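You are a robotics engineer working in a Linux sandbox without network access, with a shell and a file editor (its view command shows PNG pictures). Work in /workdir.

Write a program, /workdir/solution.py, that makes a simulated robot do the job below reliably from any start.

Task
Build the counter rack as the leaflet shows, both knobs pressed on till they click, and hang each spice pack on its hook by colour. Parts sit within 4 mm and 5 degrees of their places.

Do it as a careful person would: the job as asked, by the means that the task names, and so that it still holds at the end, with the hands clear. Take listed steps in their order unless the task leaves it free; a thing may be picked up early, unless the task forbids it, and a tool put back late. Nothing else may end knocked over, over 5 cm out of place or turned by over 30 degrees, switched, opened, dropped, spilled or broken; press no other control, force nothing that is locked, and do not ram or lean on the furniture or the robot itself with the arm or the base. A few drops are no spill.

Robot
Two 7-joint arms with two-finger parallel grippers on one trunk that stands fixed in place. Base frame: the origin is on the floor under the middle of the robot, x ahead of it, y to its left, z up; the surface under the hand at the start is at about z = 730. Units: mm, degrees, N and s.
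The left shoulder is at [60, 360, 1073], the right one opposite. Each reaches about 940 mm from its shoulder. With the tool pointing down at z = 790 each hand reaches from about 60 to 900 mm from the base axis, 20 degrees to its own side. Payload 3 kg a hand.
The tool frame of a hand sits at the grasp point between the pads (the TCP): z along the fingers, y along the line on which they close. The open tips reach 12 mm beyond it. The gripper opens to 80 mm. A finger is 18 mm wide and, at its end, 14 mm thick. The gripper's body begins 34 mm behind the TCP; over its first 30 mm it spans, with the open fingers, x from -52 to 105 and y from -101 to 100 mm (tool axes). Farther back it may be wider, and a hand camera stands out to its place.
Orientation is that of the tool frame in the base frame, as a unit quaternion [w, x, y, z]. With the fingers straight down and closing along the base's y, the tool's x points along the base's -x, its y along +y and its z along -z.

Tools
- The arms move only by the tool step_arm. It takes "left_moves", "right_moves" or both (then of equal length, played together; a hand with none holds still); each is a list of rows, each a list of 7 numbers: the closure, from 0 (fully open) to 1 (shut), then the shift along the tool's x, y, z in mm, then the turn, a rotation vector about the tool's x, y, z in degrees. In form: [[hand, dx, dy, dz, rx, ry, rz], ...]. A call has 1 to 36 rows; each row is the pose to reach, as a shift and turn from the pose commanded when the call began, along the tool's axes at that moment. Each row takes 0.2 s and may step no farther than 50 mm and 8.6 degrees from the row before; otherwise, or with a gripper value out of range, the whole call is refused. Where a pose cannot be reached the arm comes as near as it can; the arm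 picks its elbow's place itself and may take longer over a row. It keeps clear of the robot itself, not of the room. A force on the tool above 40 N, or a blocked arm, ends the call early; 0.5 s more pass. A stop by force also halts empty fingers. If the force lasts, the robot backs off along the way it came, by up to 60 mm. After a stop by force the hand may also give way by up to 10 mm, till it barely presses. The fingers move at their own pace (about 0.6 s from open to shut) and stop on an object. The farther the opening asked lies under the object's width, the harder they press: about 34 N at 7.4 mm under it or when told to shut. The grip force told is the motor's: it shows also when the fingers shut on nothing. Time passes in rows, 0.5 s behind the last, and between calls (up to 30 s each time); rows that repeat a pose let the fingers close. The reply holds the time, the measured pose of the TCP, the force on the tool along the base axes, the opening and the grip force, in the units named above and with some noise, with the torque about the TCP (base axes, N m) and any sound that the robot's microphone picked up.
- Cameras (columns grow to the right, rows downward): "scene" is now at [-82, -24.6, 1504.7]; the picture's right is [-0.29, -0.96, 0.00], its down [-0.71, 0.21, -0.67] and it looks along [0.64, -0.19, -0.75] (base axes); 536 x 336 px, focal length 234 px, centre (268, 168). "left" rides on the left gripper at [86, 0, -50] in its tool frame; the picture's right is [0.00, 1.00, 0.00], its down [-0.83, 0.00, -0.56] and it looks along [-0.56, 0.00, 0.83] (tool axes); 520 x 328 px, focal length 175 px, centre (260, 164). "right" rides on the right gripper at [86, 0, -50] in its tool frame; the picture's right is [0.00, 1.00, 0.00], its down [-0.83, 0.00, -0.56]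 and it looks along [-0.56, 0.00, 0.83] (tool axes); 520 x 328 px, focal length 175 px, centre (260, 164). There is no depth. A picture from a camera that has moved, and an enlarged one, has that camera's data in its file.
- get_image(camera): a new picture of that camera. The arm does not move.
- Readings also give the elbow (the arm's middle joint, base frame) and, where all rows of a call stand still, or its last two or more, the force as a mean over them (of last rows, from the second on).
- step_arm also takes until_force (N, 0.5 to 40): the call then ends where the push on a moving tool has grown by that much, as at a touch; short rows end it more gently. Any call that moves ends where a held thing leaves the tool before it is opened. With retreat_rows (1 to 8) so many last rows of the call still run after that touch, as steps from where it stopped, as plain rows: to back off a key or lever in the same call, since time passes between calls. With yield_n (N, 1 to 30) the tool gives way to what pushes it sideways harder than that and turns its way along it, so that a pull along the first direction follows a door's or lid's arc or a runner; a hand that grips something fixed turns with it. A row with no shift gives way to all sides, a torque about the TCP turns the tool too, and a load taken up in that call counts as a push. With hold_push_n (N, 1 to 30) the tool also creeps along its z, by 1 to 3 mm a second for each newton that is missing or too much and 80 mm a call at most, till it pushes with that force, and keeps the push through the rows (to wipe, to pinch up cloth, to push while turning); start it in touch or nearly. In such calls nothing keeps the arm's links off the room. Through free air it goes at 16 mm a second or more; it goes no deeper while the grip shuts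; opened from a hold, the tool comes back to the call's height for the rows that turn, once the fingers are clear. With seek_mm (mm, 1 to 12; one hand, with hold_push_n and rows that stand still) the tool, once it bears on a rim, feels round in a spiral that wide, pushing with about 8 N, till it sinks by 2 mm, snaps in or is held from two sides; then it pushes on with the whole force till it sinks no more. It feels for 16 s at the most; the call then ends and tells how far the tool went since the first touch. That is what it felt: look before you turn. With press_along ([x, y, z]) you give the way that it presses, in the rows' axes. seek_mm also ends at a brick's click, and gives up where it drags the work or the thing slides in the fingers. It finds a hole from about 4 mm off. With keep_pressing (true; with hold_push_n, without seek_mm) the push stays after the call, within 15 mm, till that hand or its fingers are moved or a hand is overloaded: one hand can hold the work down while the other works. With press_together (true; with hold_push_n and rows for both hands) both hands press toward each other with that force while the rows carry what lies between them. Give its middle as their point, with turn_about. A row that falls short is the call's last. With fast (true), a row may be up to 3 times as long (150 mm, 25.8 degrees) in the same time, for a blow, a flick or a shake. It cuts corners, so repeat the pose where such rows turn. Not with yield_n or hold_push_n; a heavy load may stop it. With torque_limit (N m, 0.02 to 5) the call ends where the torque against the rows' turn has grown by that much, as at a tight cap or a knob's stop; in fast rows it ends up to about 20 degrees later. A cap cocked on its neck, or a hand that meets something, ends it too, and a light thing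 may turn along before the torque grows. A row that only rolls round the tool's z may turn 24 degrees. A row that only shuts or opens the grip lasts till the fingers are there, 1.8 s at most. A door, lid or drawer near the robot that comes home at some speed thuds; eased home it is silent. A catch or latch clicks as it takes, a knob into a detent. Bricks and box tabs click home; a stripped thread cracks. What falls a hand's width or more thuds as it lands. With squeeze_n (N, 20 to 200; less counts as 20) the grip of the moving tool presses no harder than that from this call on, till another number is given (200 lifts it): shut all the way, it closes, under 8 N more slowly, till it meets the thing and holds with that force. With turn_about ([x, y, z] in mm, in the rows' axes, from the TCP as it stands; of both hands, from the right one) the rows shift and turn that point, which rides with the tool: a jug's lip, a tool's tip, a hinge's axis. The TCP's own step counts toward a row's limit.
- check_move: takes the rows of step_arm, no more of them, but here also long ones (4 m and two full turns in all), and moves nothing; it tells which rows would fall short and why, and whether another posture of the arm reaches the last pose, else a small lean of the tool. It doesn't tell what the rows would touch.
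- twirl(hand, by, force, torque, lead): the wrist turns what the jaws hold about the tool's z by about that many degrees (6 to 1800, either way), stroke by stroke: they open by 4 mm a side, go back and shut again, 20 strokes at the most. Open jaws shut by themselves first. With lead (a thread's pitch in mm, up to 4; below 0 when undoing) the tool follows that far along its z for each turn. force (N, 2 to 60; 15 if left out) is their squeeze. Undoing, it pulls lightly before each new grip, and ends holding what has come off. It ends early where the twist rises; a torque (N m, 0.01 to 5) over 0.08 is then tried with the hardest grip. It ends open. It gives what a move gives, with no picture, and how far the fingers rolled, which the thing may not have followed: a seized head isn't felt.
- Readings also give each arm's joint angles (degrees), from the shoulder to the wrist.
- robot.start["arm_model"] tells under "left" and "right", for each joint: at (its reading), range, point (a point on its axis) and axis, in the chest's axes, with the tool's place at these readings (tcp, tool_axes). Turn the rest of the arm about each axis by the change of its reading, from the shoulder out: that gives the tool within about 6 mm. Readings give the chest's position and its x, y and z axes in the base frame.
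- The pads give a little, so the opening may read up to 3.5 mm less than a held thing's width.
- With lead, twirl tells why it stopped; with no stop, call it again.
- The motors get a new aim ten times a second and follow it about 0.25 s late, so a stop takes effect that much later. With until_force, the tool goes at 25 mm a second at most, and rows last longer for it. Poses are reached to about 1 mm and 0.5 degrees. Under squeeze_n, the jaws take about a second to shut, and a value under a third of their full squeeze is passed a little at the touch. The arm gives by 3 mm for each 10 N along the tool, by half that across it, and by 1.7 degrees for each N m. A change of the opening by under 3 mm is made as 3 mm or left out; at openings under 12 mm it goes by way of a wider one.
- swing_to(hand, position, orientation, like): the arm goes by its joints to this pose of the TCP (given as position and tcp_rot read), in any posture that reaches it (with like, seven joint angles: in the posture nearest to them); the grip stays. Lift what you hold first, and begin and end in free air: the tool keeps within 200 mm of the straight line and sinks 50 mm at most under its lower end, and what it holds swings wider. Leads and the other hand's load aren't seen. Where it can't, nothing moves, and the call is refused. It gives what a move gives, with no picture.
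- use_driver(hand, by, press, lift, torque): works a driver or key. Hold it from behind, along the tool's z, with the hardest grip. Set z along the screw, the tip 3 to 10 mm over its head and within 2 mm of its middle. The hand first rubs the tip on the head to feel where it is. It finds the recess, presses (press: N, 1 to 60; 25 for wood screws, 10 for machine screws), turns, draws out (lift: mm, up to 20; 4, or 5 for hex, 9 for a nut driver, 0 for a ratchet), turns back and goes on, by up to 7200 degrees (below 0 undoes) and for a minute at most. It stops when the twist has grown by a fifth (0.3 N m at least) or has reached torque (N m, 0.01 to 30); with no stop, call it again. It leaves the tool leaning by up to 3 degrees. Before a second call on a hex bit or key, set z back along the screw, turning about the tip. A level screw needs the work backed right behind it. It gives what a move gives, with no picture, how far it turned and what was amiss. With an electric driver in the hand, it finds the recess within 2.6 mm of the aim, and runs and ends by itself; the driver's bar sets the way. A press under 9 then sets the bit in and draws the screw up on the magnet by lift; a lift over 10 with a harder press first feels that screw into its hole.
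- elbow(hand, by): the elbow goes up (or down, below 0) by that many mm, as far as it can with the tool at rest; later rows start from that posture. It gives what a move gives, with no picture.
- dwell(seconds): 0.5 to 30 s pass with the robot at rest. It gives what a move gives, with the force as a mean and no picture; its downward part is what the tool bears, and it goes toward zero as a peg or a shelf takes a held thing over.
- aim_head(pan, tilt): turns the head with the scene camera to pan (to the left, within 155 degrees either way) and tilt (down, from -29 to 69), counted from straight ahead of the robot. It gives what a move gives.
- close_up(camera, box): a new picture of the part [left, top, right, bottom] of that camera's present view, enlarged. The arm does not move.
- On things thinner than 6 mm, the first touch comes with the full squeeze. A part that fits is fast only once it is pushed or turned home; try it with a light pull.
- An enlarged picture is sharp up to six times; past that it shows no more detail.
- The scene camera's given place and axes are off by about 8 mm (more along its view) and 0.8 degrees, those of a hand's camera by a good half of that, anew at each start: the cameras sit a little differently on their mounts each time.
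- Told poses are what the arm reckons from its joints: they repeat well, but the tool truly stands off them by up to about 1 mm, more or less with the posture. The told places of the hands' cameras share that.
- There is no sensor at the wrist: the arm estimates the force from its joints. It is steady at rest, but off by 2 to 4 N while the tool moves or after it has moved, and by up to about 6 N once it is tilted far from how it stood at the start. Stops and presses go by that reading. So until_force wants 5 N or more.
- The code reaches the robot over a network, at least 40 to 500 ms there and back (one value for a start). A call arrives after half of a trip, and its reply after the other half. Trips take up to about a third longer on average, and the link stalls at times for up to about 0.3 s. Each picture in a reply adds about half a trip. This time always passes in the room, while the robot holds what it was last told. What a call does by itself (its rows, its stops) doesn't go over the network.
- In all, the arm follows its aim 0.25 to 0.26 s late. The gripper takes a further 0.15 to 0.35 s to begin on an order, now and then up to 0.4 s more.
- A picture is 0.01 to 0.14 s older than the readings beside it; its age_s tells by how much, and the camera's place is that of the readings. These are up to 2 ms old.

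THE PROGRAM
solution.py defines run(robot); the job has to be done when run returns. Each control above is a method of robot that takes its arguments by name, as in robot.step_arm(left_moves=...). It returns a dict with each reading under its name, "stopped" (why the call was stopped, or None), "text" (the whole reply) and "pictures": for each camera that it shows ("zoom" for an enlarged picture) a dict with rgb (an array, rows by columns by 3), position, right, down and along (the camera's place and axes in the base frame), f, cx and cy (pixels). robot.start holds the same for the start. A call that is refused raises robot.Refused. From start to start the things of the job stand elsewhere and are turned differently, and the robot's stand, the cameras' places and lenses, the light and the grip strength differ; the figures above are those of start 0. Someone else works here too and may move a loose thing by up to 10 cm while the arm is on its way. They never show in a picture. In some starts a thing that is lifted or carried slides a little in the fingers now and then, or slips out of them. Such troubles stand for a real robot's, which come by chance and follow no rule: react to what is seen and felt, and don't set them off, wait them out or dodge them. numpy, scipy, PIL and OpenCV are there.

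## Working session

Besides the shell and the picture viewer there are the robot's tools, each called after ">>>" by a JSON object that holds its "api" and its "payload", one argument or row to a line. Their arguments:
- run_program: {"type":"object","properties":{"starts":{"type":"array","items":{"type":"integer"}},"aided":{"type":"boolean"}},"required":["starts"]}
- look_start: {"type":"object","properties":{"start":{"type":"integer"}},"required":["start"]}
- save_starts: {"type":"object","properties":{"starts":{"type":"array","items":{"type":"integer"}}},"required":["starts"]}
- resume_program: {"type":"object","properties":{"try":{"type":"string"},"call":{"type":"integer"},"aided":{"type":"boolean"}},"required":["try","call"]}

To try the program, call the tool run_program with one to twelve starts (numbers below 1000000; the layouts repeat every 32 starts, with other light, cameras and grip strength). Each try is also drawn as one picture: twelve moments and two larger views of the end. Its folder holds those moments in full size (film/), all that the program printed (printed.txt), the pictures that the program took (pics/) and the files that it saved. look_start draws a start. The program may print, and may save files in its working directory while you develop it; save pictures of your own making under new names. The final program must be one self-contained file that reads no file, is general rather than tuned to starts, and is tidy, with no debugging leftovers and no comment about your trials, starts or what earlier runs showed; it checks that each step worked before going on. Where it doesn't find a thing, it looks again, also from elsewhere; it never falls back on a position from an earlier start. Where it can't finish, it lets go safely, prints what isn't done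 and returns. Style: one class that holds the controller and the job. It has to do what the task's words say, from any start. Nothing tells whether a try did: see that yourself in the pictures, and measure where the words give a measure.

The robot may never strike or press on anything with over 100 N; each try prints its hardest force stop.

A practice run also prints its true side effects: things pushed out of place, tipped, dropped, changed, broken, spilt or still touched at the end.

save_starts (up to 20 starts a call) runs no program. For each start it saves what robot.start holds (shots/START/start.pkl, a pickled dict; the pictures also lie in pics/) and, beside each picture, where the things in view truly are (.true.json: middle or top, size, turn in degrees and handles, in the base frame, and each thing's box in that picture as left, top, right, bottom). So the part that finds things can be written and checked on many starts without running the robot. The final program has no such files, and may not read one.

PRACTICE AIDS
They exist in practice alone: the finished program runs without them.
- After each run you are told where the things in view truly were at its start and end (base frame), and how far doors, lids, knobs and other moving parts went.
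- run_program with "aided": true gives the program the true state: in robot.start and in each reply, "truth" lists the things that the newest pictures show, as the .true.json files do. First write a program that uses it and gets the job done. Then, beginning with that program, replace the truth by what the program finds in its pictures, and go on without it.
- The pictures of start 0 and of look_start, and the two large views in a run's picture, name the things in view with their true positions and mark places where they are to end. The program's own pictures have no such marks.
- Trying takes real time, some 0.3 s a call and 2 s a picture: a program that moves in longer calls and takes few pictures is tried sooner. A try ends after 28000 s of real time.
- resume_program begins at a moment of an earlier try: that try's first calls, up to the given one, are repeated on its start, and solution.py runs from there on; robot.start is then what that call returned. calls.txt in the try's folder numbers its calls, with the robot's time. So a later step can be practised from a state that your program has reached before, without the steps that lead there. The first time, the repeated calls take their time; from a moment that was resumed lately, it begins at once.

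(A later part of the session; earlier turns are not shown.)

```bash
cd /workdir && cat src/d_search.py src/e_kit.py
```

```text
# ---------------------------------------------------------------- searching by colour

FAINT, LIKELY, CLEAR, SURE = 0.3, 0.4, 0.5, 0.72
USUAL_TINT = 0.12, -0.26


def hues(view):
    """Redness and blueness of each pixel, whatever its brightness."""
    red, green, blue = np.log(view.image + 6).transpose(2, 0, 1)
    return red - green, blue - green


def board_tint(view, rack):
    """The hues of the bare board, which stand for the camera's colour cast."""
    pixels = project(view, apply(rack, box(range(-220, 130, 8), range(-440, 440, 8), [0])))[0].astype(int)
    column, row = pixels[((pixels >= 0) & (pixels < view.size)).all(1)].T
    redness, blueness = (hue[row, column] for hue in hues(view))
    return np.median(redness[redness < 0.35]), np.median(blueness[redness < 0.35])


def paints_in(view, tint):
    """For each paint of the kit, the pixels that may show it."""
    red, blue = (hue - cast for hue, cast in zip(hues(view), tint))
    plain = (np.abs(red + 0.01) < 0.08) & (np.abs(blue) < 0.11)
    weight, value = np.float32(plain) + 1e-3, view.image.max(2) + 6
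    light = value * cv2.blur(weight, (81, 81)) / cv2.blur(value * weight, (81, 81))
    grey = (np.abs(red + 0.125) < 0.08) & (np.abs(blue - 0.22) < 0.115)
    return dict(red=(red + 0.5 * blue > 0.3) & (red > 0.28),
                green=(red < -0.17) & (blue < 0.06),
                yellow=(blue < -0.4) & (red < 0.14),
                blue=(red < -0.23) & (blue > 0.3),
                wood=(np.abs(red - 0.15) < 0.11) & (np.abs(blue + 0.27) < 0.15),
                white=grey & (light > 0.72),
                black=grey & (light < 0.72) | (light < 0.5),
                cream=plain | grey,
                film=(~plain | (light < 0.65)) & (red > -0.2))


def red_patches(view, height):
    """The middles of the large red patches that would lie within reach at this height, the largest first."""
    _, _, sizes, pixels = cv2.connectedComponentsWithStats(cv2.erode(np.uint8(view.paints['red']), np.ones((5, 5))))
    eye, ways = view.pose[:3, 3], rays(view, pixels)
    spots = eye + ways * ((height - eye[2]) / np.minimum(ways[:, 2], -0.01))[:, None]
    return [spots[k] for k in np.argsort(-sizes[:, 4]) if k and sizes[k, 4] > 40 and length(spots[k, :2]) < 1100][:5]


def shadow(view, solids, place):
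    """The pixels that these convex pieces cover."""
    mask = np.zeros(view.image.shape[:2], np.uint8)
    for piece in solids:
        pixels, depths = project(view, apply(place, piece.corners))
        if depths.min() > 5:
            cv2.fillConvexPoly(mask, cv2.convexHull(np.int32(pixels.clip(-9999, 9999).round())), 1)
    return cv2.dilate(mask, np.ones((5, 5))) > 0


def colour_probe(model, view, known):
    """What `misfit` needs to match a model's marks with the paint that the known bodies don't account for."""
    paints, layers = np.unique(model.paints, return_inverse=True)
    blind = np.zeros(view.image.shape[:2], bool)
    for thing in view.cover:
        blind |= shadow(view, thing.shape.solids, thing.pose)
    masks = [view.paints[paint] & ~blind for paint in paints]
    for thing in known:
        blind |= shadow(view, thing.shape.solids, thing.pose)
        for paint, mask in zip(paints, masks):
            alike = [piece for piece in thing.shape.solids if paint == piece.paint or 'film' in (paint, piece.paint)]
            mask &= ~shadow(view, alike, thing.pose)
    return Bag(view=view, points=model.marks, layers=layers, masks=masks, maps=distances(masks),
               ceiling=np.pad(np.where(blind, 0.5, 1), 1, constant_values=0.5))


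def crowding(model, probes, zone):
    """Gives the function that tells, for many poses, how much of the picture round them has the model's main paint."""
    def density(probe):
        span = int(5 * model.radius * probe.view.f / length(zone.middle - probe.view.pose[:3, 3])) + 1
        return np.pad(cv2.blur(np.float32(probe.masks[probe.layers[0]]), (span, span)), 1)

    def crowded(places):
        middles, shares = (places @ np.r_[model.middle, 1])[:, :3], []
        for probe, share in zip(probes, densities):
            column, row = padded_pixels(probe.view, middles)
            shares.append(share[row, column])
        return np.mean(shares, axis=0)

    densities = [density(probe) for probe in probes]
    return crowded


def padded_pixels(view, points):
    """Columns and rows of points in a map with a border."""
    return (project(view, points)[0] + 1.5).clip(0, view.size + 1).astype(int).T


def edge_probe(thing, frame, view, hulls):
    """What `misfit` needs to match a body's present outline, fixed in the frame, with edges that run its way."""
    line = outline(thing, view, hulls, spacing=9)
    return Bag(view=view, points=apply(inverse(frame) @ thing.pose, line.points), layers=direction(*line.normals.T),
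               maps=edge_maps(view), ceiling=np.pad(np.ones(view.image.shape[:2]), 1, constant_values=0.5))


def misfit(places, probes, reach):
    """For each of many poses, how far the probes' points lie from what they seek: 0 on it, 1 out of reach."""
    costs = []
    for probe in probes:
        view = probe.view
        seen = np.float32(inverse(view.pose) @ places)[:, :3].reshape(-1, 4)
        seen = (seen[:, :3] @ np.float32(probe.points.T) + seen[:, 3:]).reshape(len(places), 3, -1)
        scale = seen[:, 2].clip(10) / view.f
        column, row = ((seen[:, k] / scale + view.centre[k] + 1.5).clip(0, view.size[k] + 1).astype(int)
                       for k in (0, 1))
        costs.append(np.minimum(probe.maps[probe.layers, row, column] * scale / reach, probe.ceiling[row, column]))
    return np.hstack(costs).mean(1)


def nudges(sixes):
    T = np.tile(np.eye(4), (len(sixes), 1, 1))
    T[:, :3, :3], T[:, :3, 3] = Rotation.from_rotvec(sixes[:, 3:], degrees=True).as_matrix(), sixes[:, :3]
    return T


def climb(places, cost, pivot, steps, trials, dice):
    """Improves each pose by random steps about a pivot given in its own frame; gives the poses and their costs."""
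    for _ in range(4):
        sixes = dice.normal(size=(trials, 6)) * steps * (dice.random((trials, 6)) < 0.6)
        sixes[0] = 0
        tried = places[:, None] @ (pivot @ nudges(sixes) @ inverse(pivot))
        costs = cost(tried.reshape(-1, 4, 4)).reshape(len(places), trials)
        places = tried[np.arange(len(places)), costs.argmin(1)]
    return places, costs.min(1)


def distinct(kind, places, costs, count):
    """The best of the poses, leaving out those that are much like a better one."""
    keys = np.c_[(places @ np.r_[kind.shape.middle, 1])[:, :3] / (6 + kind.shape.radius / 5),
                 places[:, :3, 2] * 2.5, places[:, :3, 0] * 2.5 * (kind.symmetry == 360)]
    left, chosen = np.argsort(costs), []
    while len(left) and len(chosen) < count:
        chosen.append(left[0])
        left = left[length(keys[left] - keys[left[0]]) > 1]
    return places[chosen]


def guesses(kind, probe, zone, dice, count=4000):
    """Random poses on the floor of the zone that put some mark of the part on a pixel of its main paint."""
    model, eye = kind.shape, probe.view.pose[:3, 3]
    mask = probe.masks[probe.layers[0]]
    row, column = np.nonzero(mask)
    ways = unit(rays(probe.view, np.c_[column, row]))
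    odds = length(np.cross(ways, zone.middle - eye)) < zone.radius + model.radius
    if odds.sum() < 8:
        return np.zeros((0, 4, 4))
    odds = odds / (cv2.blur(np.float32(mask), (41, 41))[row, column] + 0.1)
    ways = dice.choice(ways, count, p=odds / odds.sum())
    yaws = nudges(dice.uniform(-180, 180, (count, 6)) * [0, 0, 0, 0, 0, 1])
    leans = nudges(dice.normal(size=(count, 6)) * [0, 0, 0, 1, 1, 0] * dice.choice([0, 0, 10, 40], (count, 1)))
    places = yaws @ dice.choice(kind.lies, count) @ leans
    marks = places[:, :3, :3] @ model.marks.T
    mark = marks[np.arange(count), :, dice.integers(30, size=count)]
    height = zone.floor + dice.exponential(5, count) + mark[:, 2] - marks[:, 2].min(1)
    places[:, :3, 3] = eye + ways * ((height - eye[2]) / np.minimum(ways[:, 2], -0.01))[:, None] - mark
    return places


def strides(model, least):
    """The shifts and turns that move a model's points by about 1 mm, taking no lever as shorter than `least`."""
    spread = model.cloud.var(0)
    return np.r_[1, 1, 1, 57 / np.maximum(np.sqrt(spread.sum() - spread), least)]


def winnow(kind, places, cost, dice, free=1):
    """Narrows many rough poses down to a few good and unlike ones, changing them along the free axes."""
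    model = kind.shape
    far = 6 + model.radius / 5
    costs = cost(places, far)
    for reach, count in ((far, 100), (far / 2, 50), (3, 25), (1.5, 15)):
        steps = reach / 2 * strides(model, 2 * reach) * free
        places, costs = climb(distinct(kind, places, costs, count), lambda tried: cost(tried, reach),
                              pose(model.marks[:30].mean(0)), steps, 2000 // count, dice)
    return distinct(kind, places, costs, 5)


def spill(thing, probe):
    """How much of a body's main paint goes on beyond its outline, as it does round a false find."""
    pieces = [piece for piece in thing.shape.solids if piece.paint == thing.shape.paints[0]]
    halo = cv2.dilate(np.uint8(shadow(probe.view, pieces, thing.pose)), np.ones((11, 11))) > 0
    halo &= ~shadow(probe.view, thing.shape.solids, thing.pose)
    return probe.masks[probe.layers[0]][halo].sum() / (halo.sum() + 1)


def doubts(thing, probes, known):
    """What speaks against a find: wrong colours, more of its paint round it, too little seen, a place already taken."""
    marks, hulls = apply(thing.pose, thing.shape.marks), hulls_of(known)
    wrong, seen = [np.full(8, 0.5)], 0
    for probe in probes:
        view = probe.view
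        column, row = padded_pixels(view, marks)
        off = (probe.maps[probe.layers, row, column] - 1.0) * project(view, marks)[1] / view.f - 0.5
        telling = not thing.shape.printed or abs(unit(apply(inverse(thing.pose), view.pose[:3, 3]))[0]) > 0.45
        wrong.append((off / 3).clip(0, 1)[(probe.ceiling[row, column] == 1) & telling | (np.abs(off) < 2)])
        seen += outline(thing, view, hulls).share
    taken = np.any([(marks[:30] @ hull.planes[:, :3].T + hull.planes[:, 3]).max(1) < -0.5 for hull in hulls], axis=0)
    return (np.concatenate(wrong).mean() + 0.6 * np.mean([spill(thing, probe) for probe in probes])
            + 0.6 * max(0, 0.9 - seen) + 1.5 * max(0, taken.mean() - 0.12))


def search(kind, views, known, zone, dice, hints=()):
    """The body of this kind that best explains what the views show in the zone, with its `score`."""
    model = kind.shape
    probes = [colour_probe(model, view, known) for view in views]
    crowded = crowding(model, probes, zone)

    def astray(places):
        lowest = (places[:, 2, :3] @ model.marks.T).min(1) + places[:, 2, 3] - zone.floor
        middles = places @ np.r_[model.middle, 1]
        away = (length(middles[:, :2] - zone.middle[:2]) > zone.radius) | (middles @ zone.behind > 0)
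        return away + (-lowest).clip(0) ** 2 / 2500 + (lowest - 18).clip(0, 40) / 500

    def cost(places, reach):
        return misfit(places, probes, reach) + astray(places) + 0.8 * crowded(places)

    def rated(place, roam):
        thing = body(model, place)
        if roam:
            align([thing], place @ pose(model.middle), 1.5 * strides(model, 6), views, known, dice)
        thing.score = fit(views, [thing], [loose(thing, (3, 6))], known, reaches=(6, 4, 3, 2))
        thing.score -= astray(thing.pose[None])[0] + doubts(thing, probes, known)
        return thing

    def best_of(places, roam=False):
        found.extend(rated(place, roam) for place in places
                     if misfit(place[None], probes, 5)[0] + astray(place[None])[0] < 0.47 + 0.15 * model.printed)
        return max(found, key=lambda thing: thing.score)

    found = [Bag(score=-1)]
    best = best_of(hints)
    if best.score < SURE:
        places = np.concatenate([guesses(kind, probe, zone, dice) for probe in probes])
        best = best_of(winnow(kind, places, cost, dice) if len(places) else [])
    if best.score > 0:
        best = best_of([best.pose @ twin for twin in kind.twins])
        best = best_of([best.pose] * 2, roam=True)
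    return best


def align(things, frame, doubt, views, others, dice, coarse=1):
    """Moves bodies together, within about three times `doubt` in the frame, to where most edges match them."""
    hulls = hulls_of([*others, *things])
    probes = [edge_probe(thing, frame, view, hulls) for thing, view in product(things, views)]
    probes = [probe for probe in probes if len(probe.points)]
    if not probes:
        return
    doubt = np.repeat(doubt, 6 // len(doubt))

    def cost(places):
        moves = inverse(frame) @ places
        sixes = np.c_[moves[:, :3, 3], 57 * moves[:, [2, 0, 1], [1, 2, 0]]]
        return misfit(places, probes, reach * coarse) + 0.012 * length(sixes / doubt)

    places, reach = frame @ nudges(dice.normal(size=(2000, 6)) * doubt * np.linspace(0, 2, 2000)[:, None]), 3
    costs = cost(places)
    for reach, count in ((3, 40), (2, 15), (1.2, 5)):
        best = places[np.argsort(costs)[:count]]
        places, costs = climb(best, cost, np.eye(4), doubt * reach / 12, 400 // count, dice)
    for thing in things:
        thing.pose = places[costs.argmin()] @ np.linalg.solve(frame, thing.pose)


def refit(thing, frame, doubt, bases, mouth, views, others, dice):
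    """Fits a body that may have moved by `doubt` in the frame, and the bases round the mouth of its place."""
    ghosts = [body(base.shape, base.pose) for base in bases]
    freedoms = [freedom([thing], doubt, frame)]
    if ghosts:
        freedoms.append(freedom(ghosts, (1.3, 0.15), mouth))
        align(ghosts, mouth, (1.5, 0.15), views, [*others, thing], dice)
        if ghosts[0].shape.radius < 100:
            freedoms.append(loose(ghosts[0], (0.5, 50 / ghosts[0].shape.radius)))
    align([thing], frame, doubt, views, others + ghosts, dice)
    share = fit(views, [thing, *ghosts], freedoms, others, reaches=(5, 4, 3, 2))
    return Bag(share=share, pose=thing.pose, base=ghosts[0].pose if ghosts else None)


# ---------------------------------------------------------------- the kit

SIDES = (1, -1)
HOOK_HOLES = (96, 32, -32, -96)
PACK_COLOURS = ('green', 'yellow', 'red', 'blue')
POST_HOLDERS = [(72.5, 215 * s) for s in SIDES]
PACK_HOLDERS = list(product((-87.5, 2.5), (-240, -328)))
HOOK_HOLDERS = [(7.5, 225), (7.5, 280), (-77.5, 280), (-77.5, 335)]
SIGN_HOLDER, SIGN_DRAWN_OUT = 107.5, -158

BOARD = shape([('plain', block(118, 333, 0, 3))]
              + [('wood', block(5, 332, 0.5, 2.5, 56 * s)) for s in SIDES]
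              + [('wood', block(36, 36, 0, 26, x, y)) for x, y in POST_HOLDERS]
              + [('wood', block(24, 62, 0, 36, x, y)) for x, y in PACK_HOLDERS]
              + [('wood', block(21, 21, 0, 16, x, y)) for x, y in HOOK_HOLDERS]
              + [('wood', block(24, 8, 0, 8, -153, 65 * s)) for s in SIDES]
              + [('wood', block(10, 14, 0, 12, SIGN_HOLDER, 70 * s)) for s in SIDES])

# Behind the board the leaflet leans on its stand; on the wall there is a shelf above it and a lower one to its left.
OFF_LIMITS = np.r_[skin(solid('white', np.r_[block(0, 500, 0, 0, 155, -10), block(10, 500, 268, 268, 340, -10)]), 10),
                   skin(solid('wood', box((0, 300), (-600, 600), (660, 760))), 30),
                   skin(solid('wood', box((180, 400), (560, 1000), (420, 760))), 30)]

ACROSS_X, ACROSS_Y, ACROSS_Z = spin(z=90), np.eye(4), spin(x=90)


def grips(points, closing, width, backs, cost=0, firm=True):
    """Tool poses in a part's frame, all round the closing line, with the TCP by `backs` short of the points."""
    return [Bag(tool=pose(point, closing) @ spin(y=pitch) @ spin(z=flip) @ shift(z=-back),
                width=width, cost=cost + 2 * (back - backs[0]), firm=firm)
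            for point, pitch, flip, back in product(points, range(0, 360, 15), (0, 180), backs)]


def rolls(point, axis, step):
    return [about(point, spin(**{axis: a})) for a in range(0, 360, step)]


def kind_of(model, symmetry=360, lies=(), steady=6, twins=(), holders=(), holds=(), way_in=(), play=1.0, push=8,
            bearing=0, slack=(4, 4, 4, 5, 5, 5)):
    """A kind of part.

    symmetry: the turn about its z that leaves it the same; lies: how it may rest other than upright;
    steady: the lean from which it rights itself; twins: moves after which its colours look much the same;
    way_in: its offsets from its place, from just clear of the rack on; play: how well it has to be aimed;
    push: the force that seats it; bearing: the height at which it hangs;
    slack: the shifts and turns by which it may look off its place and yet be home.
    """
    return Bag(shape=model, symmetry=symmetry, lies=np.array([np.eye(4), np.eye(4), *lies]), steady=steady,
               twins=twins[1:], holders=holders, grips=holds, way_in=np.array(way_in, float), play=play, push=push,
               bearing=bearing, slack=np.reshape(slack, (2, 3)))


FOOT = kind_of(shape([('red', block(105, 320, 0, 16))]
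                     + [('black', lathe((14, 16), (14, 46), x=27.5, y=140 * s)) for s in SIDES]),
               twins=rolls((0, 0, 0), 'z', 180))

POST = kind_of(shape([('wood', lathe((7, 0), (7, 160))), ('wood', lathe((4, 160), (4, 183), (1.4, 187)))]),
               symmetry=1, lies=[spin(y=90), spin(y=85), spin(y=95)], twins=rolls((0, 0, 93), 'y', 180),
               holders=POST_HOLDERS, way_in=[(0, 0, 47), (0, 0, 0)], push=10,
               holds=grips([(0, 0, 157)], ACROSS_Y, 14, [0])
               + grips([(0, 0, 145), (0, 0, 115), (0, 0, 85)], ACROSS_Y, 14, [4, 7, 10, 13], cost=8))

RAIL = kind_of(shape([('red', block(28, 312, -16, 0))]
                     + [('black', np.array([(9 + leaf * x, 64 * s + y, z) for y in (-8, 8)
                                            for x, z in ((1.7, 0), (5, 0), (1.7, 10), (6.3, 18.3))]))
                        for s, leaf in product(SIDES, SIDES)],
                     [(ring(4.65, z, 0, 140 * s), way * UP) for s in SIDES for z, way in ((0, 1), (-16, -1))]
                     + [(ring(6.22, 0, -5, y, corners=4), UP) for y in HOOK_HOLES]),
               lies=[spin(y=a) for a in (0, 25, -25, 90, -90, 180)], steady=35,
               twins=[spin(z=a) @ roll for a in (0, 180) for roll in rolls((0, 0, -8), 'y', 30)],
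               way_in=[(0, 0, 33), (0, 0, 0)], push=10,
               holds=grips([(0, 0, -8)], ACROSS_X, 28, [5.5, 8])
               + grips([(0, 30, -8), (0, -30, -8)], ACROSS_X, 28, [5.5, 8], cost=25)
               + grips([(0, 100, -8), (0, -100, -8)], ACROSS_X, 28, [5.5], cost=60, firm=False)
               + grips([(0, 0, -8)], ACROSS_Z, 16, [4, 10], cost=30))

KNOB = kind_of(shape([('black', lathe((10, 0), (10, 17.8), (8.8, 19)))], [(ring(4.4, 0), -UP)]),
               symmetry=1, lies=[spin(y=90), spin(y=180)], steady=25,
               way_in=[(0, 0, 14), (0, 0, 0)], push=26, slack=(8, 8, 8, 20, 20, 20),
               twins=rolls((0, 0, 9.5), 'y', 90) + rolls((0, 0, 9.5), 'x', 90)[1::2],
               holds=grips([(0, 0, 9.5)], ACROSS_Y, 20, [5.5, 8]))

HOOK = kind_of(shape([('white', rounded(block(11.6, 13.6, 1.2, 13.8), 1.2)),
                      ('white', rounded(box((-45.5, -4), (-1, 1), (6.2, 8.2)), 1)),
                      ('white', rounded(np.r_[block(0, 2, 6.2, 8.2, -45), block(0, 2, 8.7, 10.7, -54.3)], 1)),
                      ('cream', rounded(block(6.4, 6.4, -13.2, 2), 0.8))]),
               lies=[spin(y=-22), spin(y=-22), spin(x=90), spin(x=-90), spin(x=180), spin(y=90)], steady=11,
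               twins=rolls((0, 0, 7), 'x', 18), holders=[(x, y, 15.5) for x, y in HOOK_HOLDERS],
               way_in=[(0, 0, 17), (0, 0, 0)], play=0.35, push=6, slack=(8, 8, 6, 15, 15, 15),
               holds=grips([(0, 0, 7.5)], ACROSS_Y, 16, [7, 10])
               + grips([(-3.5, 0, 7.5)], ACROSS_Y, 16, [7, 10], cost=10)
               + grips([(0, 0, 7.2)], ACROSS_X, 14, [15.6], cost=40)
               + grips([(-22, 0, 7), (-36, 0, 7)], ACROSS_Y, 4, [3, 6], cost=50, firm=False)
               + grips([(-22, 0, 7), (-36, 0, 7)], ACROSS_Z, 4, [3, 6], cost=50, firm=False))

PACKS = [kind_of(shape([(colour, block(2.4, 56, 91, 125)),
                        ('film', np.r_[block(5.2, 52, 0, 91), block(10, 42, 5, 86)])],
                       [(ring(5.9, 1.2 * s, 112.5)[:, ::-1], np.array([s, 0, 0])) for s in SIDES]),
                 symmetry=180, lies=[spin(y=90), spin(y=90), spin(y=45), spin(x=90)], holders=PACK_HOLDERS,
                 way_in=[(-37, 0, 6.4), (-29, 0, 6.2), (-20, 0, 3.9), (0, 0, 3), (0, 0, 0)], push=0, bearing=116.3,
                 slack=(5.5, 4, 10, 5, 5, 5),
                 holds=grips([(0, 19, 125), (0, -19, 125)], ACROSS_X, 2.4, [0])
                 + grips([(0, 0, 75), (0, 0, 45)], ACROSS_Y, 52, [8, 12, 15], cost=40))
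         for colour in PACK_COLOURS]

SIGN = kind_of(shape([('green', block(2, 200, 45, 55)), ('cream', block(2, 200, 0, 45))], printed=True),
               symmetry=180, lies=[spin(y=45), spin(y=90)], twins=rolls((0, 0, 50), 'y', 15),
               holders=[(SIGN_HOLDER, 0), (SIGN_HOLDER, SIGN_DRAWN_OUT)], way_in=[(0, 0, 24), (-2.5, 0, 0)], push=10,
               holds=grips([(0, 0, 49)], ACROSS_X, 2, [0, 5])
               + grips([(0, y, 49) for y in (-85, -35, 35, 85)], ACROSS_X, 2, [0, 5], cost=25))


def leaflet(foot):
    """The places in the leaflet's order. Each has its `seat` on the first of its `bases`, by which it is aimed at."""
    def place(name, kind, seat, *bases):
        return Bag(name=name, kind=kind, seat=np.array(seat, float), bases=bases, part=None)

    ground = Bag(part=foot)
    ends = ('left', 'right')
    posts = [place(f'{end} post', POST, (27.5, 140 * s, 4), ground) for end, s in zip(ends, SIDES)]
    rail = place('rail', RAIL, (27.5, 0, 180), ground, *posts)
    knobs = [place(f'{end} knob', KNOB, (0, 0, 177), post, rail) for end, post in zip(ends, posts)]
    hooks = [place(f'hook {k + 1}', HOOK, (-5, y, 0), rail) for k, y in enumerate(HOOK_HOLES)]
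    packs = [place(f'{colour} pack', kind, (-25.5, 0, 7.2), hook, rail)
             for colour, kind, hook in zip(PACK_COLOURS, PACKS, hooks)]
    return [*posts, rail, *knobs, *hooks, *packs, place('sign', SIGN, (9, 0, 0), rail)]
```

```bash
cd /workdir && cat src/f_plan.py; cat dev/debug.py; cat dev/off.py; cat dev/t25.py
```

```text
# ---------------------------------------------------------------- room for the hand

DETOUR = 200
YAWS = range(0, 360, 45)


def line(start, goal, pace):
    """Poses along the straight way to the goal."""
    distance, twist = gap(start, goal)
    count = int(np.ceil(max(distance / pace, twist / min(8, pace)) - 1e-3))
    six = np.r_[apply(inverse(start), goal[:3, 3]), turn_of(inverse(start) @ goal)]
    return [start @ nudge(six * k / count) for k in range(1, count + 1)]


def sweep(arm, start, goal, pace):
    """Poses along the way on which the joints go evenly from one posture to the other."""
    count = np.abs(goal - start).max() / 10
    while True:
        poses = [chain(arm, joints)[0] for joints in np.linspace(start, goal, int(count) + 2)]
        excess = (np.array([gap(a, b) for a, b in zip(poses, poses[1:])]) / (pace, 8)).max()
        if excess <= 1:
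            return poses[1:]
        count = (len(poses) - 1) * excess


def station(mount, spot, yaw, pitch, height):
    """The tool pose from which the hand's camera, at this height over the spot, sees it clear of the fingers."""
    tool = spin(z=yaw) @ spin(y=pitch) @ DOWN
    camera = tool @ mount @ spin(x=-7)
    return pose(spot + camera[:3, 2] * height / camera[2, 2] - camera[:3, 3], tool)


def hand_boxes(opening):
    """The lower and upper corners of boxes round the hand, in the tool's frame: fingers, palm, the rest."""
    fingers = [[(-x, s * (opening / 2 + inner), top), (x, s * (opening / 2 + outer), tip)] for s in SIDES
               for x, inner, outer, top, tip in ((9, 0, 15, -7, 12), (10, 5, 21, -16, -7), (11, 10, 27, -36, -16))]
    palm = [[(-19, -101, -64), (19, 101, -34)], [(-32, -104, -104), (32, 104, -64)]]
    plug = [[(-53, -20, -90), (-25, 20, -42)]]
    camera = [[(70, -22, -85), (106, 22, -47)], [(20, -10, -100), (80, 10, -60)]]
    wrist = [[(-55, -55, -300), (55, 55, -100)], [(-90, -90, -265), (90, 90, -150)]]
    return np.sort(np.array(fingers + palm + plug + camera + wrist, float), axis=1)


def links_of(arm, joints):
    """Convex pieces round an arm: its column, shoulder, upper arm, elbow and forearm."""
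    _, (_, shoulder, _, elbow, _, wrist, _), axes = chain(arm, joints)
    return [rounded(np.array(ends), radius) for ends, radius in (
        ([shoulder - 330 * UP, shoulder], 85), (shoulder + 75 * np.outer(SIDES, axes[1]), 70), ([shoulder, elbow], 85),
        (elbow + 50 * np.outer(SIDES, axes[3]), 70), ([elbow, wrist], 85))]


def room(tool, opening, points, floor):
    """How far the hand stays from the points and from the floor, counted up to 25 mm."""
    low, high = hand_boxes(opening).transpose(1, 0, 2)
    local = apply(inverse(tool), points[points @ tool[:3, 2] < tool[:3, 3] @ tool[:3, 2] + 37])
    local = np.float32(local[np.maximum(np.abs(local[:, 0]), np.abs(local[:, 1])) < 130].T.copy())
    beside = np.maximum(np.float32(low)[..., None] - local, local - np.float32(high)[..., None]).max(1)
    above = tool[2, 3] + np.minimum(low * tool[2, :3], high * tool[2, :3]).sum(1) - floor
    gaps = np.minimum(beside.min(1, initial=99), above)
    return min(25, gaps[:6].min(), (gaps[6:].min() - 1) * 0.6)


def pinched(model, place, width):
    """Whether a part that has this pose in the tool's frame lies between the pads."""
    x, y, z = apply(place, model.cloud).T
    return np.any((np.abs(x) < 9) & (np.abs(y) > width / 2 - 2) & (np.abs(z - 2.5) < 8))


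def tilt(tool):
    return angle(tool[:3, 2], -UP)


def lowest(model, place):
    return apply(place, model.corners)[:, 2].min()


def nearest(kind, place, other):
    """Of the poses that the part's symmetry makes equal to `place`, the one most like the other."""
    R = place[:3, :3].T @ other[:3, :3]
    return place @ spin(z=round(bearing([R[0, 0] + R[1, 1], R[1, 0] - R[0, 1]]) / kind.symmetry) * kind.symmetry)


def misplacement(part, seat):
    """How far a part is from a seat, in shares of its slack."""
    middle = pose(part.shape.middle)
    error = inverse(nearest(part.kind, seat, part.pose) @ middle) @ part.pose @ middle
    return length(np.array([error[:3, 3], turn_of(error)]) / part.kind.slack).max()


def hangs(part, seat):
    """Whether a pack is anywhere on the hook of its seat."""
    eyelet = part.kind.bearing * UP
    return eyelet.any() and (np.abs(apply(inverse(seat) @ part.pose, eyelet) - eyelet) < (38, 12, 12)).all()


def equals(kind, place):
    """Poses that the part's symmetry makes equal to `place`; a round part's first has its y level."""
    if kind.symmetry == 1:
        place = place @ spin(z=bearing(place[2, :2]))
    return np.array([place @ spin(z=a) for a in range(0, 360, max(kind.symmetry, 15))])


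def standoff(kind, grip):
    """How far the open hand has to draw back to be clear of the part."""
    points = apply(inverse(grip), kind.shape.cloud)
    return 24 - points[np.abs(points[:, 0]) < 14, 2].min(initial=0)


def strain(arm, tool):
    """How awkward a pose is for an arm; infinite where it is out of reach."""
    joints = posture(arm, tool)
    if joints is None:
        return np.inf
    margins = np.minimum(joints - arm.low, arm.high - joints)
    return (((19 - margins).clip(0) ** 2).sum() / 4 + max(0, 60 - joints[3]) + max(0, abs(joints[4]) - 45) / 2
            + 0.04 * (164 - margins[6]))


def access(arm, kind, tool, grip, space, spares):
    """The cost of coming to and leaving this tool pose with open fingers, and the best opening for it."""
    best = np.inf, None
    for k, spare in enumerate(spares):
        opening = min(grip.width + spare, 80)
        clear = room(tool, opening, space.points, space.floor)
        if clear > 0.3 and 40 / (1 + clear) + 5 * k < best[0]:
            best = 40 / (1 + clear) + 5 * k, opening
    if best[1] is None or room(tool, grip.width, space.points, space.floor) < 0:
        return np.inf, None
    back = tool @ shift(z=-standoff(kind, grip.tool))
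    way = [shift(z=rise) @ back for rise in np.arange(0, max(40, space.floor + 230 - back[2, 3]), 35)]
    clear = min(room(step, best[1], space.points, -np.inf) for step in [tool, tool @ shift(z=-12), *way])
    if clear < 0.3:
        return np.inf, None
    return best[0] + 80 / (1 + clear) + max(strain(arm, step) for step in (tool, back, shift(z=50) @ back)), best[1]


def cheapest(options, surcharge, margin):
    """The option that costs about the least with its surcharge, which is slow to work out."""
    best = Bag(cost=np.inf)
    for option in sorted(options, key=lambda option: option.cost):
        if option.cost + margin > best.cost:
            break
        option = Bag(**vars(option))
        option.cost += surcharge(option)
        if option.cost < best.cost:
            best = option
    return best


def best_end(arm, kind, grip, choices, space, spares=(10, 6)):
    """The best of the tool poses at which to take or to leave a part, with the fingers' opening for it."""
    def surcharge(choice):
        cost, choice.opening = access(arm, kind, choice.tool, grip, space, spares)
        return cost

    return cheapest(choices, surcharge, 11)


def takings(kind, places, grip):
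    """Tool poses that come at a part from above. A tool rolled nearer to level rights the part as it closes."""
    choices = []
    for tool in places @ grip.tool:
        if tool[2, 2] < -0.55 and abs(tool[2, 1]) < (0.1 if len(places) > 1 else 0.72):
            roll = 90 - angle(tool[:3, 1], UP)
            for eased in np.unique(np.minimum([0, 12, 24], abs(roll)) // 4 * 4):
                level = tool @ about((0, 0, 6), spin(x=np.sign(roll) * eased))
                choices.append(Bag(tool=level, cost=1.2 * eased + tilt(level) ** 2 / 70))
    return choices if choices and room(grip.tool, grip.width + 4, kind.shape.cloud, -np.inf) > 1 else []


def seatings(part, seat, mounts):
    """Gives the function that lists the tool poses at which a grip has the part in its seat.

    They are the better the less the tool leans, and where the head and the hand see the seat from unlike sides.
    """
    kind, head = part.kind, mounts['scene'][:3, 3]
    places, mouth = equals(kind, nearest(kind, seat, part.pose)), apply(seat, kind.bearing * UP)
    palm = screen([box(*corners.T) for corners in hand_boxes(20)[6:]], None).shape

    def endings(hand, grip):
        lean, choices = tilt(seat @ grip.tool), []
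        for k, tool in enumerate(places @ grip.tool if grip.firm and lean < 95 else []):
            alike = unit(head - mouth) @ unit((tool @ mounts[hand])[:3, 3] - mouth)
            unseen = hidden(mouth + ring(6, 0), head, hulls_of([body(palm, tool)])).mean()
            turned_round = k > 0 and kind.symmetry == 180
            choices.append(Bag(tool=tool, cost=lean ** 2 / 35 + 45 * alike ** 4 + 45 * unseen + 60 * turned_round))
        return choices

    return endings


def restings(kind, space, board, arms, main, yaws=YAWS):
    """Gives the function that lists tool poses for laying a part down in the open and within easy reach.

    A part that cannot be set upright had best have its top toward the arm, which leans that way most easily.
    """
    spots = apply(board, box((-175, -145, -115), range(-160, 400, 40), [0]))
    openness = space.tree.query(spots + 15 * UP)[0].clip(0, 80) + space.tree.query(spots + 170 * UP)[0] / 2

    def endings(hand, grip):
        reach = [np.abs(length((spots - arms[each].points[0])[:, :2]) - 510).clip(130) for each in (hand, main)]
        costs = (sum(reach) / 2 - openness) / 3
        choices = []
        for (cost, lean), yaw in product(leans(kind, grip, space.floor), yaws):
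            tool = spin(z=yaw) @ lean
            place = tool @ inverse(grip.tool)
            marks = apply(place, kind.shape.marks)
            moves = (spots - (marks.min(0) + marks.max(0)) / 2) * [1, 1, 0]
            marks = marks + moves[:, None]
            fits = apply(inverse(board), marks)[..., 0].min(1) > -212
            fits &= space.tree.query(marks, distance_upper_bound=15)[0].min(1) > 14
            averted = 30 * unit(spots - arms[main].points[0]) @ (place[:3, 2] * [1, 1, 0])
            choices += [Bag(tool=pose(moves[k]) @ tool, cost=cost + costs[k] - costs.min() + averted[k])
                        for k in np.argsort(costs + 999 * ~fits)[:3] if fits[k]]
        return choices

    return endings


def leans(kind, grip, floor):
    """The best leans and heights of the tool for setting a part down: as upright and as gently as may be."""
    low, high = hand_boxes(min(80, grip.width + 10)).transpose(1, 0, 2)
    centre, options = kind.shape.cloud.mean(0), []
    for pitch, roll in product(range(-60, 61, 4), (-40, -20, -10, 0, 10, 20, 40)):
        tool = DOWN @ spin(x=roll) @ spin(y=pitch)
        place = tool @ inverse(grip.tool)
        touching = floor - lowest(kind.shape, place)
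        clear = floor - (np.minimum(low * tool[2, :3], high * tool[2, :3]).sum(1) - np.repeat([1.5, 4], [6, 7])).min()
        askew = angle(place[:3, 2], UP)
        toppling = 10 + max(0, 90 - askew) + touching + apply(place, centre)[2] - floor
        cost = 2 * (askew + toppling * (askew > kind.steady)) + 3 * max(0, clear - touching) + tilt(tool) ** 2 / 90
        options.append((cost, shift(z=max(touching, clear)) @ tool))
    return sorted(options, key=lambda option: option[0])[:4:3]


def makeshift_grips(part, dice):
    """Random grips that pinch a part, as it lies, between opposite spots: enough to move it into the open."""
    model, found = part.shape, []
    for mark in apply(part.pose, dice.choice(model.cloud, 1200)):
        lean = spin(*dice.normal(0, 18, 2).clip(-38, 38)) @ spin(z=dice.uniform(0, 360)) @ DOWN
        tool = inverse(part.pose) @ pose(mark, lean) @ shift(z=-8)
        points = apply(inverse(tool), model.cloud)
        points = points[(np.abs(points[:, 0]) < 10) & (points[:, 2] < 13)]
        low, high = points[:, 1].min(), points[:, 1].max()
        padded = points[(np.abs(points[:, 0]) < 7) & (np.abs(points[:, 2] - 2) < 8)]
        one, other = padded[padded[:, 1] < low + 0.6, ::2], padded[padded[:, 1] > high - 0.6, ::2]
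        skew = length(one[:, None] - other).min(initial=99) / (high - low + 2)
        if skew < 0.3 and 1.5 < high - low < 70:
            found.append(Bag(tool=tool @ shift(y=(low + high) / 2), width=high - low, cost=100 * skew, firm=False))
    return found


def handling(part, holds, arms, main, space, endings):
    """The best hand and grip for a part, with the tool poses at which to take it and to give it up."""
    kind, options = part.kind, []
    places = equals(kind, part.pose)
    for grip in holds:
        takes = takings(kind, places if kind.symmetry == 1 and grip.firm else part.pose[None], grip)
        if takes:
            cost = grip.cost + min(take.cost for take in takes)
            options += [Bag(part=part, hand=hand, grip=grip, takes=takes, cost=cost + 90 * (hand != main))
                        for hand in arms]

    def surcharge(option):
        arm = arms[option.hand]
        option.take = best_end(arm, kind, option.grip, option.takes, space, spares=(18, 10, 6))
        if option.take.cost == np.inf:
            return np.inf
        option.give = best_end(arm, kind, option.grip, endings(option.hand, option.grip), space)
        return option.take.cost - min(take.cost for take in option.takes) + option.give.cost

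    return cheapest(options, surcharge, 24)




# ================================================================ practice only
import pickle, time, traceback, functools, os
from PIL import Image
np.set_printoptions(precision=1, suppress=True, linewidth=200)
_LOG = open('log.txt', 'w'); _T0 = time.time(); _S = Bag(me=None, n=0, calls=0, events=[], views=None)
NAMES = {id(k): n for k, n in zip([FOOT, POST, RAIL, KNOB, HOOK, SIGN, *PACKS], ['foot', 'post', 'rail', 'knob', 'hook', 'sign', 'pepper', 'turmeric', 'chilli', 'cinnamon'])}
SHAPES = {id(k.shape): NAMES[id(k)] for k in [FOOT, POST, RAIL, KNOB, HOOK, SIGN, *PACKS]}; SHAPES[id(BOARD)] = 'board'
def L(*a): print(f'{time.time()-_T0:4.0f} c{_S.calls}', *a, file=_LOG, flush=True)
def P(T):
    if T is None: return 'None'
    T = inverse(_S.me.board.pose) @ T
    return f"{T[:3,3]}{Rotation.from_matrix(T[:3,:3]).as_euler('ZYX', degrees=True)}".replace('  ', ' ')
def TP(T):
    T = inverse(_S.me.board.pose) @ T; l, y = lean_and_yaw(T); return f"{T[:3,3]} y{y:.0f} l{l[:2].round()}"
def six(T): return np.r_[T[:3, 3], turn_of(T)]
def sheet(name, views, things, others):
    _S.n += 1; ims = []
    for v in views:
        im = np.uint8(255 * (v.image.clip(0, 255) / 255) ** .7)
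        for k, t in enumerate(things):
            for p in outline(t, v, hulls_of([*others, *things]), 3).pixels:
                x, y = np.round(p).astype(int); im[y, x] = [(0, 255, 255), (255, 0, 255), (0, 255, 0), (0, 0, 255)][k % 4]
        ims.append(im[4:332, 8:528] if len(v.cover) > 1 else im[::-1, ::-1])
    Image.fromarray(np.hstack(ims)).save(f'd{_S.n:03}_{name}.jpg', quality=92, subsampling=0); return f'd{_S.n:03}'
def dump(name, views, bodies, **more):
    pickle.dump(dict(views=[dict(png=cv2.imencode('.png', v.rgb)[1], **{k: x for k, x in vars(v).items() if k not in ('image', 'edges', 'paints', 'rgb', 'cover')}, cover=[([s.corners for s in c.shape.solids], c.pose) for c in v.cover]) for v in views],
                     bodies=[(SHAPES[id(b.shape)], b.pose) for b in bodies], tints=_S.me.tints, **more), open(f'{name}.pkl', 'wb'))
def wrapm(name):
    def deco(f):
        old = getattr(RackBuilder, name); setattr(RackBuilder, name, lambda self, *a, **k: f(old, self, *a, **k))
    return deco
def wrapf(name):
    def deco(f):
        old = globals()[name]; globals()[name] = lambda *a, **k: f(old, *a, **k)
    return deco
@wrapf('view_of')
def _(old, pic, *a):
    v = old(pic, *a); v.rgb = np.asarray(pic['rgb']); return v
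@wrapm('shoot')
def _(old, s, cam, *a, **k):
    _S.calls += 1; v = old(s, cam, *a, **k); v.camera = cam; return v
@wrapm('order')
def _(old, s, control, **k):
    _S.calls += 1
    try: old(s, control, **k)
    finally:
        r = s.reply; heard = r['text'].partition('heard')[2].split('\n')[0]
        if 'leant' in r['text']: _S.events.append('LEANT'); L('LEANT', r['text'][r['text'].index('leant') - 20:][:70], TP(s.tool()))
        if r['stopped'] or heard : L('   ', control, k.get('by', ''), (r['stopped'] or '')[:70], heard, r[s.hand + '_wrist_force'], TP(s.tool()))
@wrapf('fit')
def _(old, views, things, freedoms, others=(), *a, **k):
    q = old(views, things, freedoms, others, *a, **k); _S.fit = (views, things, others); return q
@wrapm('look')
def _(old, s, zone, *a, **k):
    _S.views = old(s, zone, *a, **k); zone.views = _S.views; return _S.views
@wrapm('calibrate')
def _(old, s, cam, views, *f):
    b = s.mounts[cam]
    try: old(s, cam, views, *f)
    finally: L('calibrate', cam, len(views), six(inverse(b) @ s.mounts[cam]), six(s.foot.pose), np.multiply(100, s.tints.get(cam, 0)))
@wrapm('find_foot')
def _(old, s):
    old(s); L('foot', six(s.foot.pose))
@wrapf('search')
def _(old, kind, views, known, zone, dice, hints=()):
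    f = old(kind, views, known, zone, dice, hints); _S.found = f
    if f.score > .2: L('  search', NAMES[id(kind)], f'{f.score:.2f}', P(f.pose))
    return f
@wrapm('survey')
def _(old, s, zones, *a):
    K = [body(b.shape, b.pose) for b in s.known()]; old(s, zones, *a)
    for zone in zones: V = vars(zone).pop('views'); n = sheet('survey', V, s.known()[1:], [s.board]); dump(n, V, K, zone=zone)
    L('survey', n, apply(inverse(s.board.pose), zone.middle), 'missing', [NAMES[id(p.kind)] for p in s.parts if p.pose is None])
@wrapm('locate')
def _(old, s, part, h):
    zone = s.zone(apply(h, part.shape.middle), part.shape.radius + 25); _S.found = None; keep = _S.views
    try: return old(s, part, h)
    finally:
        if _S.found:
            n = sheet('locate', _S.views, [_S.found] if _S.found.score > -1 else [], s.known(part)); dump(n, _S.views, s.known(part), zone=zone, kind=NAMES[id(part.kind)], hint=h); L('locate', n, NAMES[id(part.kind)])
        _S.views = keep
@wrapm('lose')
def _(old, s, part):
    L('  lose', NAMES[id(part.kind)], P(part.pose)); old(s, part)
@wrapf('refit')
def _(old, *a):
    r = old(*a); _S.fits.append((r, _S.fit)); return r
@wrapm('measure')
def _(old, s, part, place=None, views=None):
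    b = part.pose; _S.fits = []; q, base = old(s, part, place, views); _S.fit = [f for r, f in _S.fits if r.pose is part.pose][0]; n = sheet('measure', *_S.fit); bases = [x.part for x in place.bases] if place else []
    dump(n, _S.fit[0], [body(part.shape, b), *bases, *_S.fit[2]], nb=len(bases), tool=s.tool(), held=part is s.held, result=part.pose)
    F = s.tool() if part is s.held else pose(middle_of(part)); M = pose(apply(bases[0].pose, place.seat)) if place else None
    L('  measure', n, f'{q:.2f}', [round(100 * r.share) for r, f in _S.fits][1:], len(_S.fit[0]), 'hand' if part is s.held else 'free', six(inverse(F) @ part.pose @ inverse(b) @ F), 'base', six(inverse(M) @ base @ inverse(bases[0].pose) @ M) if place else '')
    return q, base
@wrapm('offset')
def _(old, s, place, *a):
    o = old(s, place, *a); p = place.part; m = pose(p.shape.middle); L('  offset', place.name, f'{o:.2f}', six(inverse(nearest(p.kind, s.seat(place), p.pose) @ m) @ p.pose @ m)); return o
@wrapm('plan')
def _(old, s, part, seat=None, holds=None):
    t = time.process_time(); p = old(s, part, seat, holds)
    L('plan', 'makeshift' if holds else 'lay' if seat is None else 'seat', f'{p.cost:.0f} {time.process_time()-t:.1f}s', *((p.hand, 'w', p.grip.width, TP(p.take.tool), p.take.opening, f'{p.take.cost:.0f}', '->', TP(p.give.tool), p.give.opening, f'{p.give.cost:.0f}') if p.cost < np.inf else ())); return p
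@wrapm('fingers')
def _(old, s, w):
    old(s, w)
    if w == 0: L('  grip', s.reply[s.hand + '_grip_width'], s.reply[s.hand + '_wrist_force'], np.round(s.reply[s.hand + '_joint angles']))
@wrapm('press')
def _(old, s, kind, home, feel):
    a = s.tool()[:3, 3] - home[:3, 3]; r = old(s, kind, home, feel); L('  press', r, feel, 'from', a, 'to', s.tool()[:3, 3] - home[:3, 3], s.reply[s.hand + '_wrist_force'])
    if not r: _S.events.append('miss ' + NAMES[id(kind)])
    return r
@wrapm('thread')
def _(old, s, way):
    r = old(s, way); L('  thread', r, s.tool()[:3, 3] - way[-1][:3, 3], s.reply[s.hand + '_wrist_force']); return r
@wrapm('lay_down')
def _(old, s, give):
    _S.events.append('laid ' + NAMES[id(s.held.kind)] + ' ' + s.hand[0]); old(s, give)
@wrapm('travel')
def _(old, s, goal, **k):
    a, ja = s.tool(), s.joints()
    try: old(s, goal, **k)
    except RuntimeError: L('    travel failed', TP(a), ja.round(), '->', TP(goal), 'at', TP(s.tool()), s.joints().round()); raise
    j = s.joints(); m = posture(s.arms[s.hand], goal); g = gap(s.tool(), goal)
    if np.abs(j - m).max() > 35 or max(g) > 4: L('    travel', TP(goal), np.round(g, 1), j.round(), m.round(), s.reply['text'][:200].replace('\n', '|') if max(g) > 4 else '')
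    if max(g) > 4: _S.events.append('short')
@wrapm('swing')
def _(old, s, goal, joints):
    j = s.joints(); old(s, goal, joints); L('    swing', j.round(), '->', s.joints().round())
def _step(old, s):
    name = s.open_places()[0].name if old.__name__ == 'fill_place' else old.__name__
    L('=====', name)
    pickle.dump(dict(flags=(s.sign_ready, s.in_doubt), mounts=s.mounts, tints=s.tints, hand=s.hand, opening=s.opening, foot=s.foot.pose, board=s.board.pose, arms=s.arms, lenses={k: {**p, 'rgb': np.asarray(p['rgb']).shape} for k, p in s.robot.start['pictures'].items()},
                     parts=[(p.pose, p.last, p.tries) for p in s.parts], places=[[k for k, p in enumerate(s.parts) if p is pl.part] for pl in s.places]), open(f'state_{_S.calls}.pkl', 'wb'))
    if len(_S.events) > MAXEV: raise KeyError('too many events')
    try: old(s)
    except Exception as e:
        L('TROUBLE', repr(e)); _S.events.append(f'{name}: {e}'[:60].replace('the ', '')); raise
for _n in ('fill_place', 'review', 'draw_out_sign', 'draw_out_knob', 'straighten'): wrapm(_n)(_step)
MAXEV = 40
@wrapm('feel_foot')
def _(old, s):
    h = old(s); L('feel', h); return h
RESUME = None
def run(robot):
    if RESUME:
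        st = pickle.load(open(RESUME, 'rb')); r = dict(robot.dwell(seconds=0.5)); _S.calls = 1
        r['pictures'] = {k: {**p, 'rgb': np.zeros(p['rgb'], np.uint8)} for k, p in st['lenses'].items()}
        robot.start = r; globals()['arm_from'] = lambda start, hand: st['arms'][hand]
    _S.me = s = RackBuilder(robot)
    if RESUME:
        s.mounts, s.tints, s.hand, s.opening, s.foot.pose, s.board.pose = (st[k] for k in ('mounts', 'tints', 'hand', 'opening', 'foot', 'board'))
        s.sign_ready, s.in_doubt = st['flags']
        for p, x in zip(s.parts, st['parts']): p.pose, p.last, p.tries = x
        for pl, k in zip(s.places, st['places']): pl.part = s.parts[k[0]] if k else None
    try: s.build()
    except Exception: print(traceback.format_exc()[-900:])
    print(f'{time.time()-_T0:.0f}s cpu {time.process_time():.0f}', '; '.join(_S.events))
import glob,pickle,time,sys,os
os.environ.setdefault('OPENBLAS_NUM_THREADS','1')
for _f in sorted(glob.glob('/workdir/src/*.py')): exec(compile(open(_f).read(),_f,'exec'))
np.set_printoptions(precision=2,suppress=True,linewidth=170)
MOUNT0=pose([86,0,-50],np.array([[0,-.8285,-.56],[1,0,0],[0,-.56,.8285]]))
from functools import lru_cache
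@lru_cache(None)
def hs(w): return Bag(solids=[solid('x',box(*b.T)) for b in hand_boxes(w)[:8]])
def mk(d,mount=MOUNT0):
    v=view_of(d['pic'],d['tool']@mount,[body(hs(round(d['w'])),d['tool'])]); v.tag=d['tag']; v.tool=d['tool']; v.d=d; return v
def draw(view,things,others=(),gam=0.7):
    im=np.uint8(255*(view.image.clip(0,255)/255)**gam)
    for k,t in enumerate(things):
        o=outline(t,view,hulls_of([*others,*things]),2)
        for p in o.pixels: x,y=np.round(p).astype(int); im[y,x]=[(0,255,255),(255,0,255),(0,255,0),(0,0,255)][k%4]
    return im
def mont(ims,path='/tmp/a.png',cols=3,rot=True,sc=1):
    from PIL import Image
    ims=[i[::-1,::-1] if rot else i for i in ims]
    h=max(i.shape[0] for i in ims);w=max(i.shape[1] for i in ims)
    M=np.zeros((h*((len(ims)+cols-1)//cols),w*cols,3),np.uint8)
    for k,i in enumerate(ims): M[k//cols*h:k//cols*h+i.shape[0],k%cols*w:k%cols*w+i.shape[1]]=i if i.ndim==3 else i[...,None]
    if sc!=1: M=cv2.resize(M,None,fx=sc,fy=sc,interpolation=cv2.INTER_AREA if sc<1 else cv2.INTER_CUBIC)
    Image.fromarray(M).save(path)
def load(s):
    D=pickle.load(open(f'/workdir/data/c{s}.pkl','rb')); O=D[0]['O']
    V=[mk(d) for d in D if d['tag']=='cal']; foot=body(FOOT,pose(O+[2,-2,1]))
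    m=freedom(V,(4,0.6))
    fit(V,[foot],[m,freedom([foot],(20,20,20,.1,.1,3))],reaches=(14,12,8,5,4,3,2,2))
    return D,O,foot,MOUNT0@m.moved,V
STARTS=(3,5,6,7,8,12,15)
KINDS=dict(zip(['foot','post','rail','knob','hook','sign','pepper','turmeric','chilli','cinnamon'],[FOOT,POST,RAIL,KNOB,HOOK,SIGN,*PACKS]))
MODELS={k:v.shape for k,v in KINDS.items()}; MODELS['board']=BOARD
def replay(path):
    D=Bag(**pickle.load(open(path,'rb'))); V=[]
    for d in D.views:
        rgb=cv2.imdecode(d['png'],1)
        v=view_of(dict(rgb=rgb,f=d['f'],cx=d['centre'][0]+.5,cy=d['centre'][1]+.5),d['pose'],[screen(c,p) for c,p in d['cover']],d['doubt'])
        v.camera=d['camera']; v.rgb=rgb; v.paints=paints_in(v,D.tints[v.camera]); V.append(v)
    D.views=V; names=[n for n,p in D.bodies]; D.bodies=[body(MODELS[n],p) for n,p in D.bodies]
    for n,b in zip(names,D.bodies): b.name=n; b.kind=KINDS.get(n)
    D.board=[b for b in D.bodies if b.name=='board'][0]
    if hasattr(D,'zone'): D.zone.behind=inverse(D.board.pose@shift(x=150))[0]
    return D
def P(D,T):
    T=inverse(D.board.pose)@T
    return f"{T[:3,3].round(1)}{Rotation.from_matrix(T[:3,:3]).as_euler('ZYX',degrees=True).round(1)}"
def six(T): return np.r_[T[:3,3],turn_of(T)]
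def show(D,things,others=None):
    return [draw(v,things,D.bodies if others is None else others)[::(1 if v.camera=='scene' else -1),::(1 if v.camera=='scene' else -1)] for v in D.views]
def restore(path):
    st=pickle.load(open(path,'rb')); s=RackBuilder.__new__(RackBuilder)
    s.dice=np.random.default_rng(1); s.arms=st['arms']; s.held=s.grip=None; s.main='right'
    s.foot=body(FOOT.shape,st['foot']); s.board=body(BOARD,st['board']); s.places=leaflet(s.foot)
    s.parts=[Bag(kind=p.kind,shape=p.kind.shape) for p in s.places]
    s.mounts,s.tints,s.hand,s.opening=(st[k] for k in ('mounts','tints','hand','opening'))
    for p,x in zip(s.parts,st['parts']): p.pose,p.last,p.tries=x
    for pl,k in zip(s.places,st['places']): pl.part=s.parts[k[0]] if k else None
    return s
def TP(s,T):
    T=inverse(s.board.pose)@T; l,y=lean_and_yaw(T); return f"{T[:3,3].round(1)} y{y:.0f} l{l[:2].round()}"
def PL(s,p): return f'{p.cost:.0f} '+(f'{p.hand} w{p.grip.width} {TP(s,p.take.tool)} {p.take.opening} {p.take.cost:.0f} -> {TP(s,p.give.tool)} {p.give.opening} {p.give.cost:.0f}' if p.cost<np.inf else '')
from off import *
D=replay('../runs/026_start43/d033.pkl'); kind=HOOK; dice=np.random.default_rng(0)
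probes=[colour_probe(kind.shape,v,D.bodies) for v in D.views]
for h in (shift(7.5,225,16),shift(7.5,225,0),inverse(D.board.pose)@D.hint,shift(7.5,224.3,29.6)@spin(x=180)):
    t=body(kind.shape,D.board.pose@h); c=misfit(t.pose[None],probes,5); q=fit(D.views,[t],[loose(t,(3,6))],D.bodies,reaches=(6,4,3,2))
    print(P(D,D.board.pose@h),c,round(q,2),P(D,t.pose),round(doubts(t,probes,D.bodies),2),[round(support(t,[v],D.bodies),2) for v in D.views])
for k in range(4):
    f=search(kind,D.views,D.bodies,D.zone,dice,[D.hint]); print(round(f.score,2),P(D,f.pose))
```

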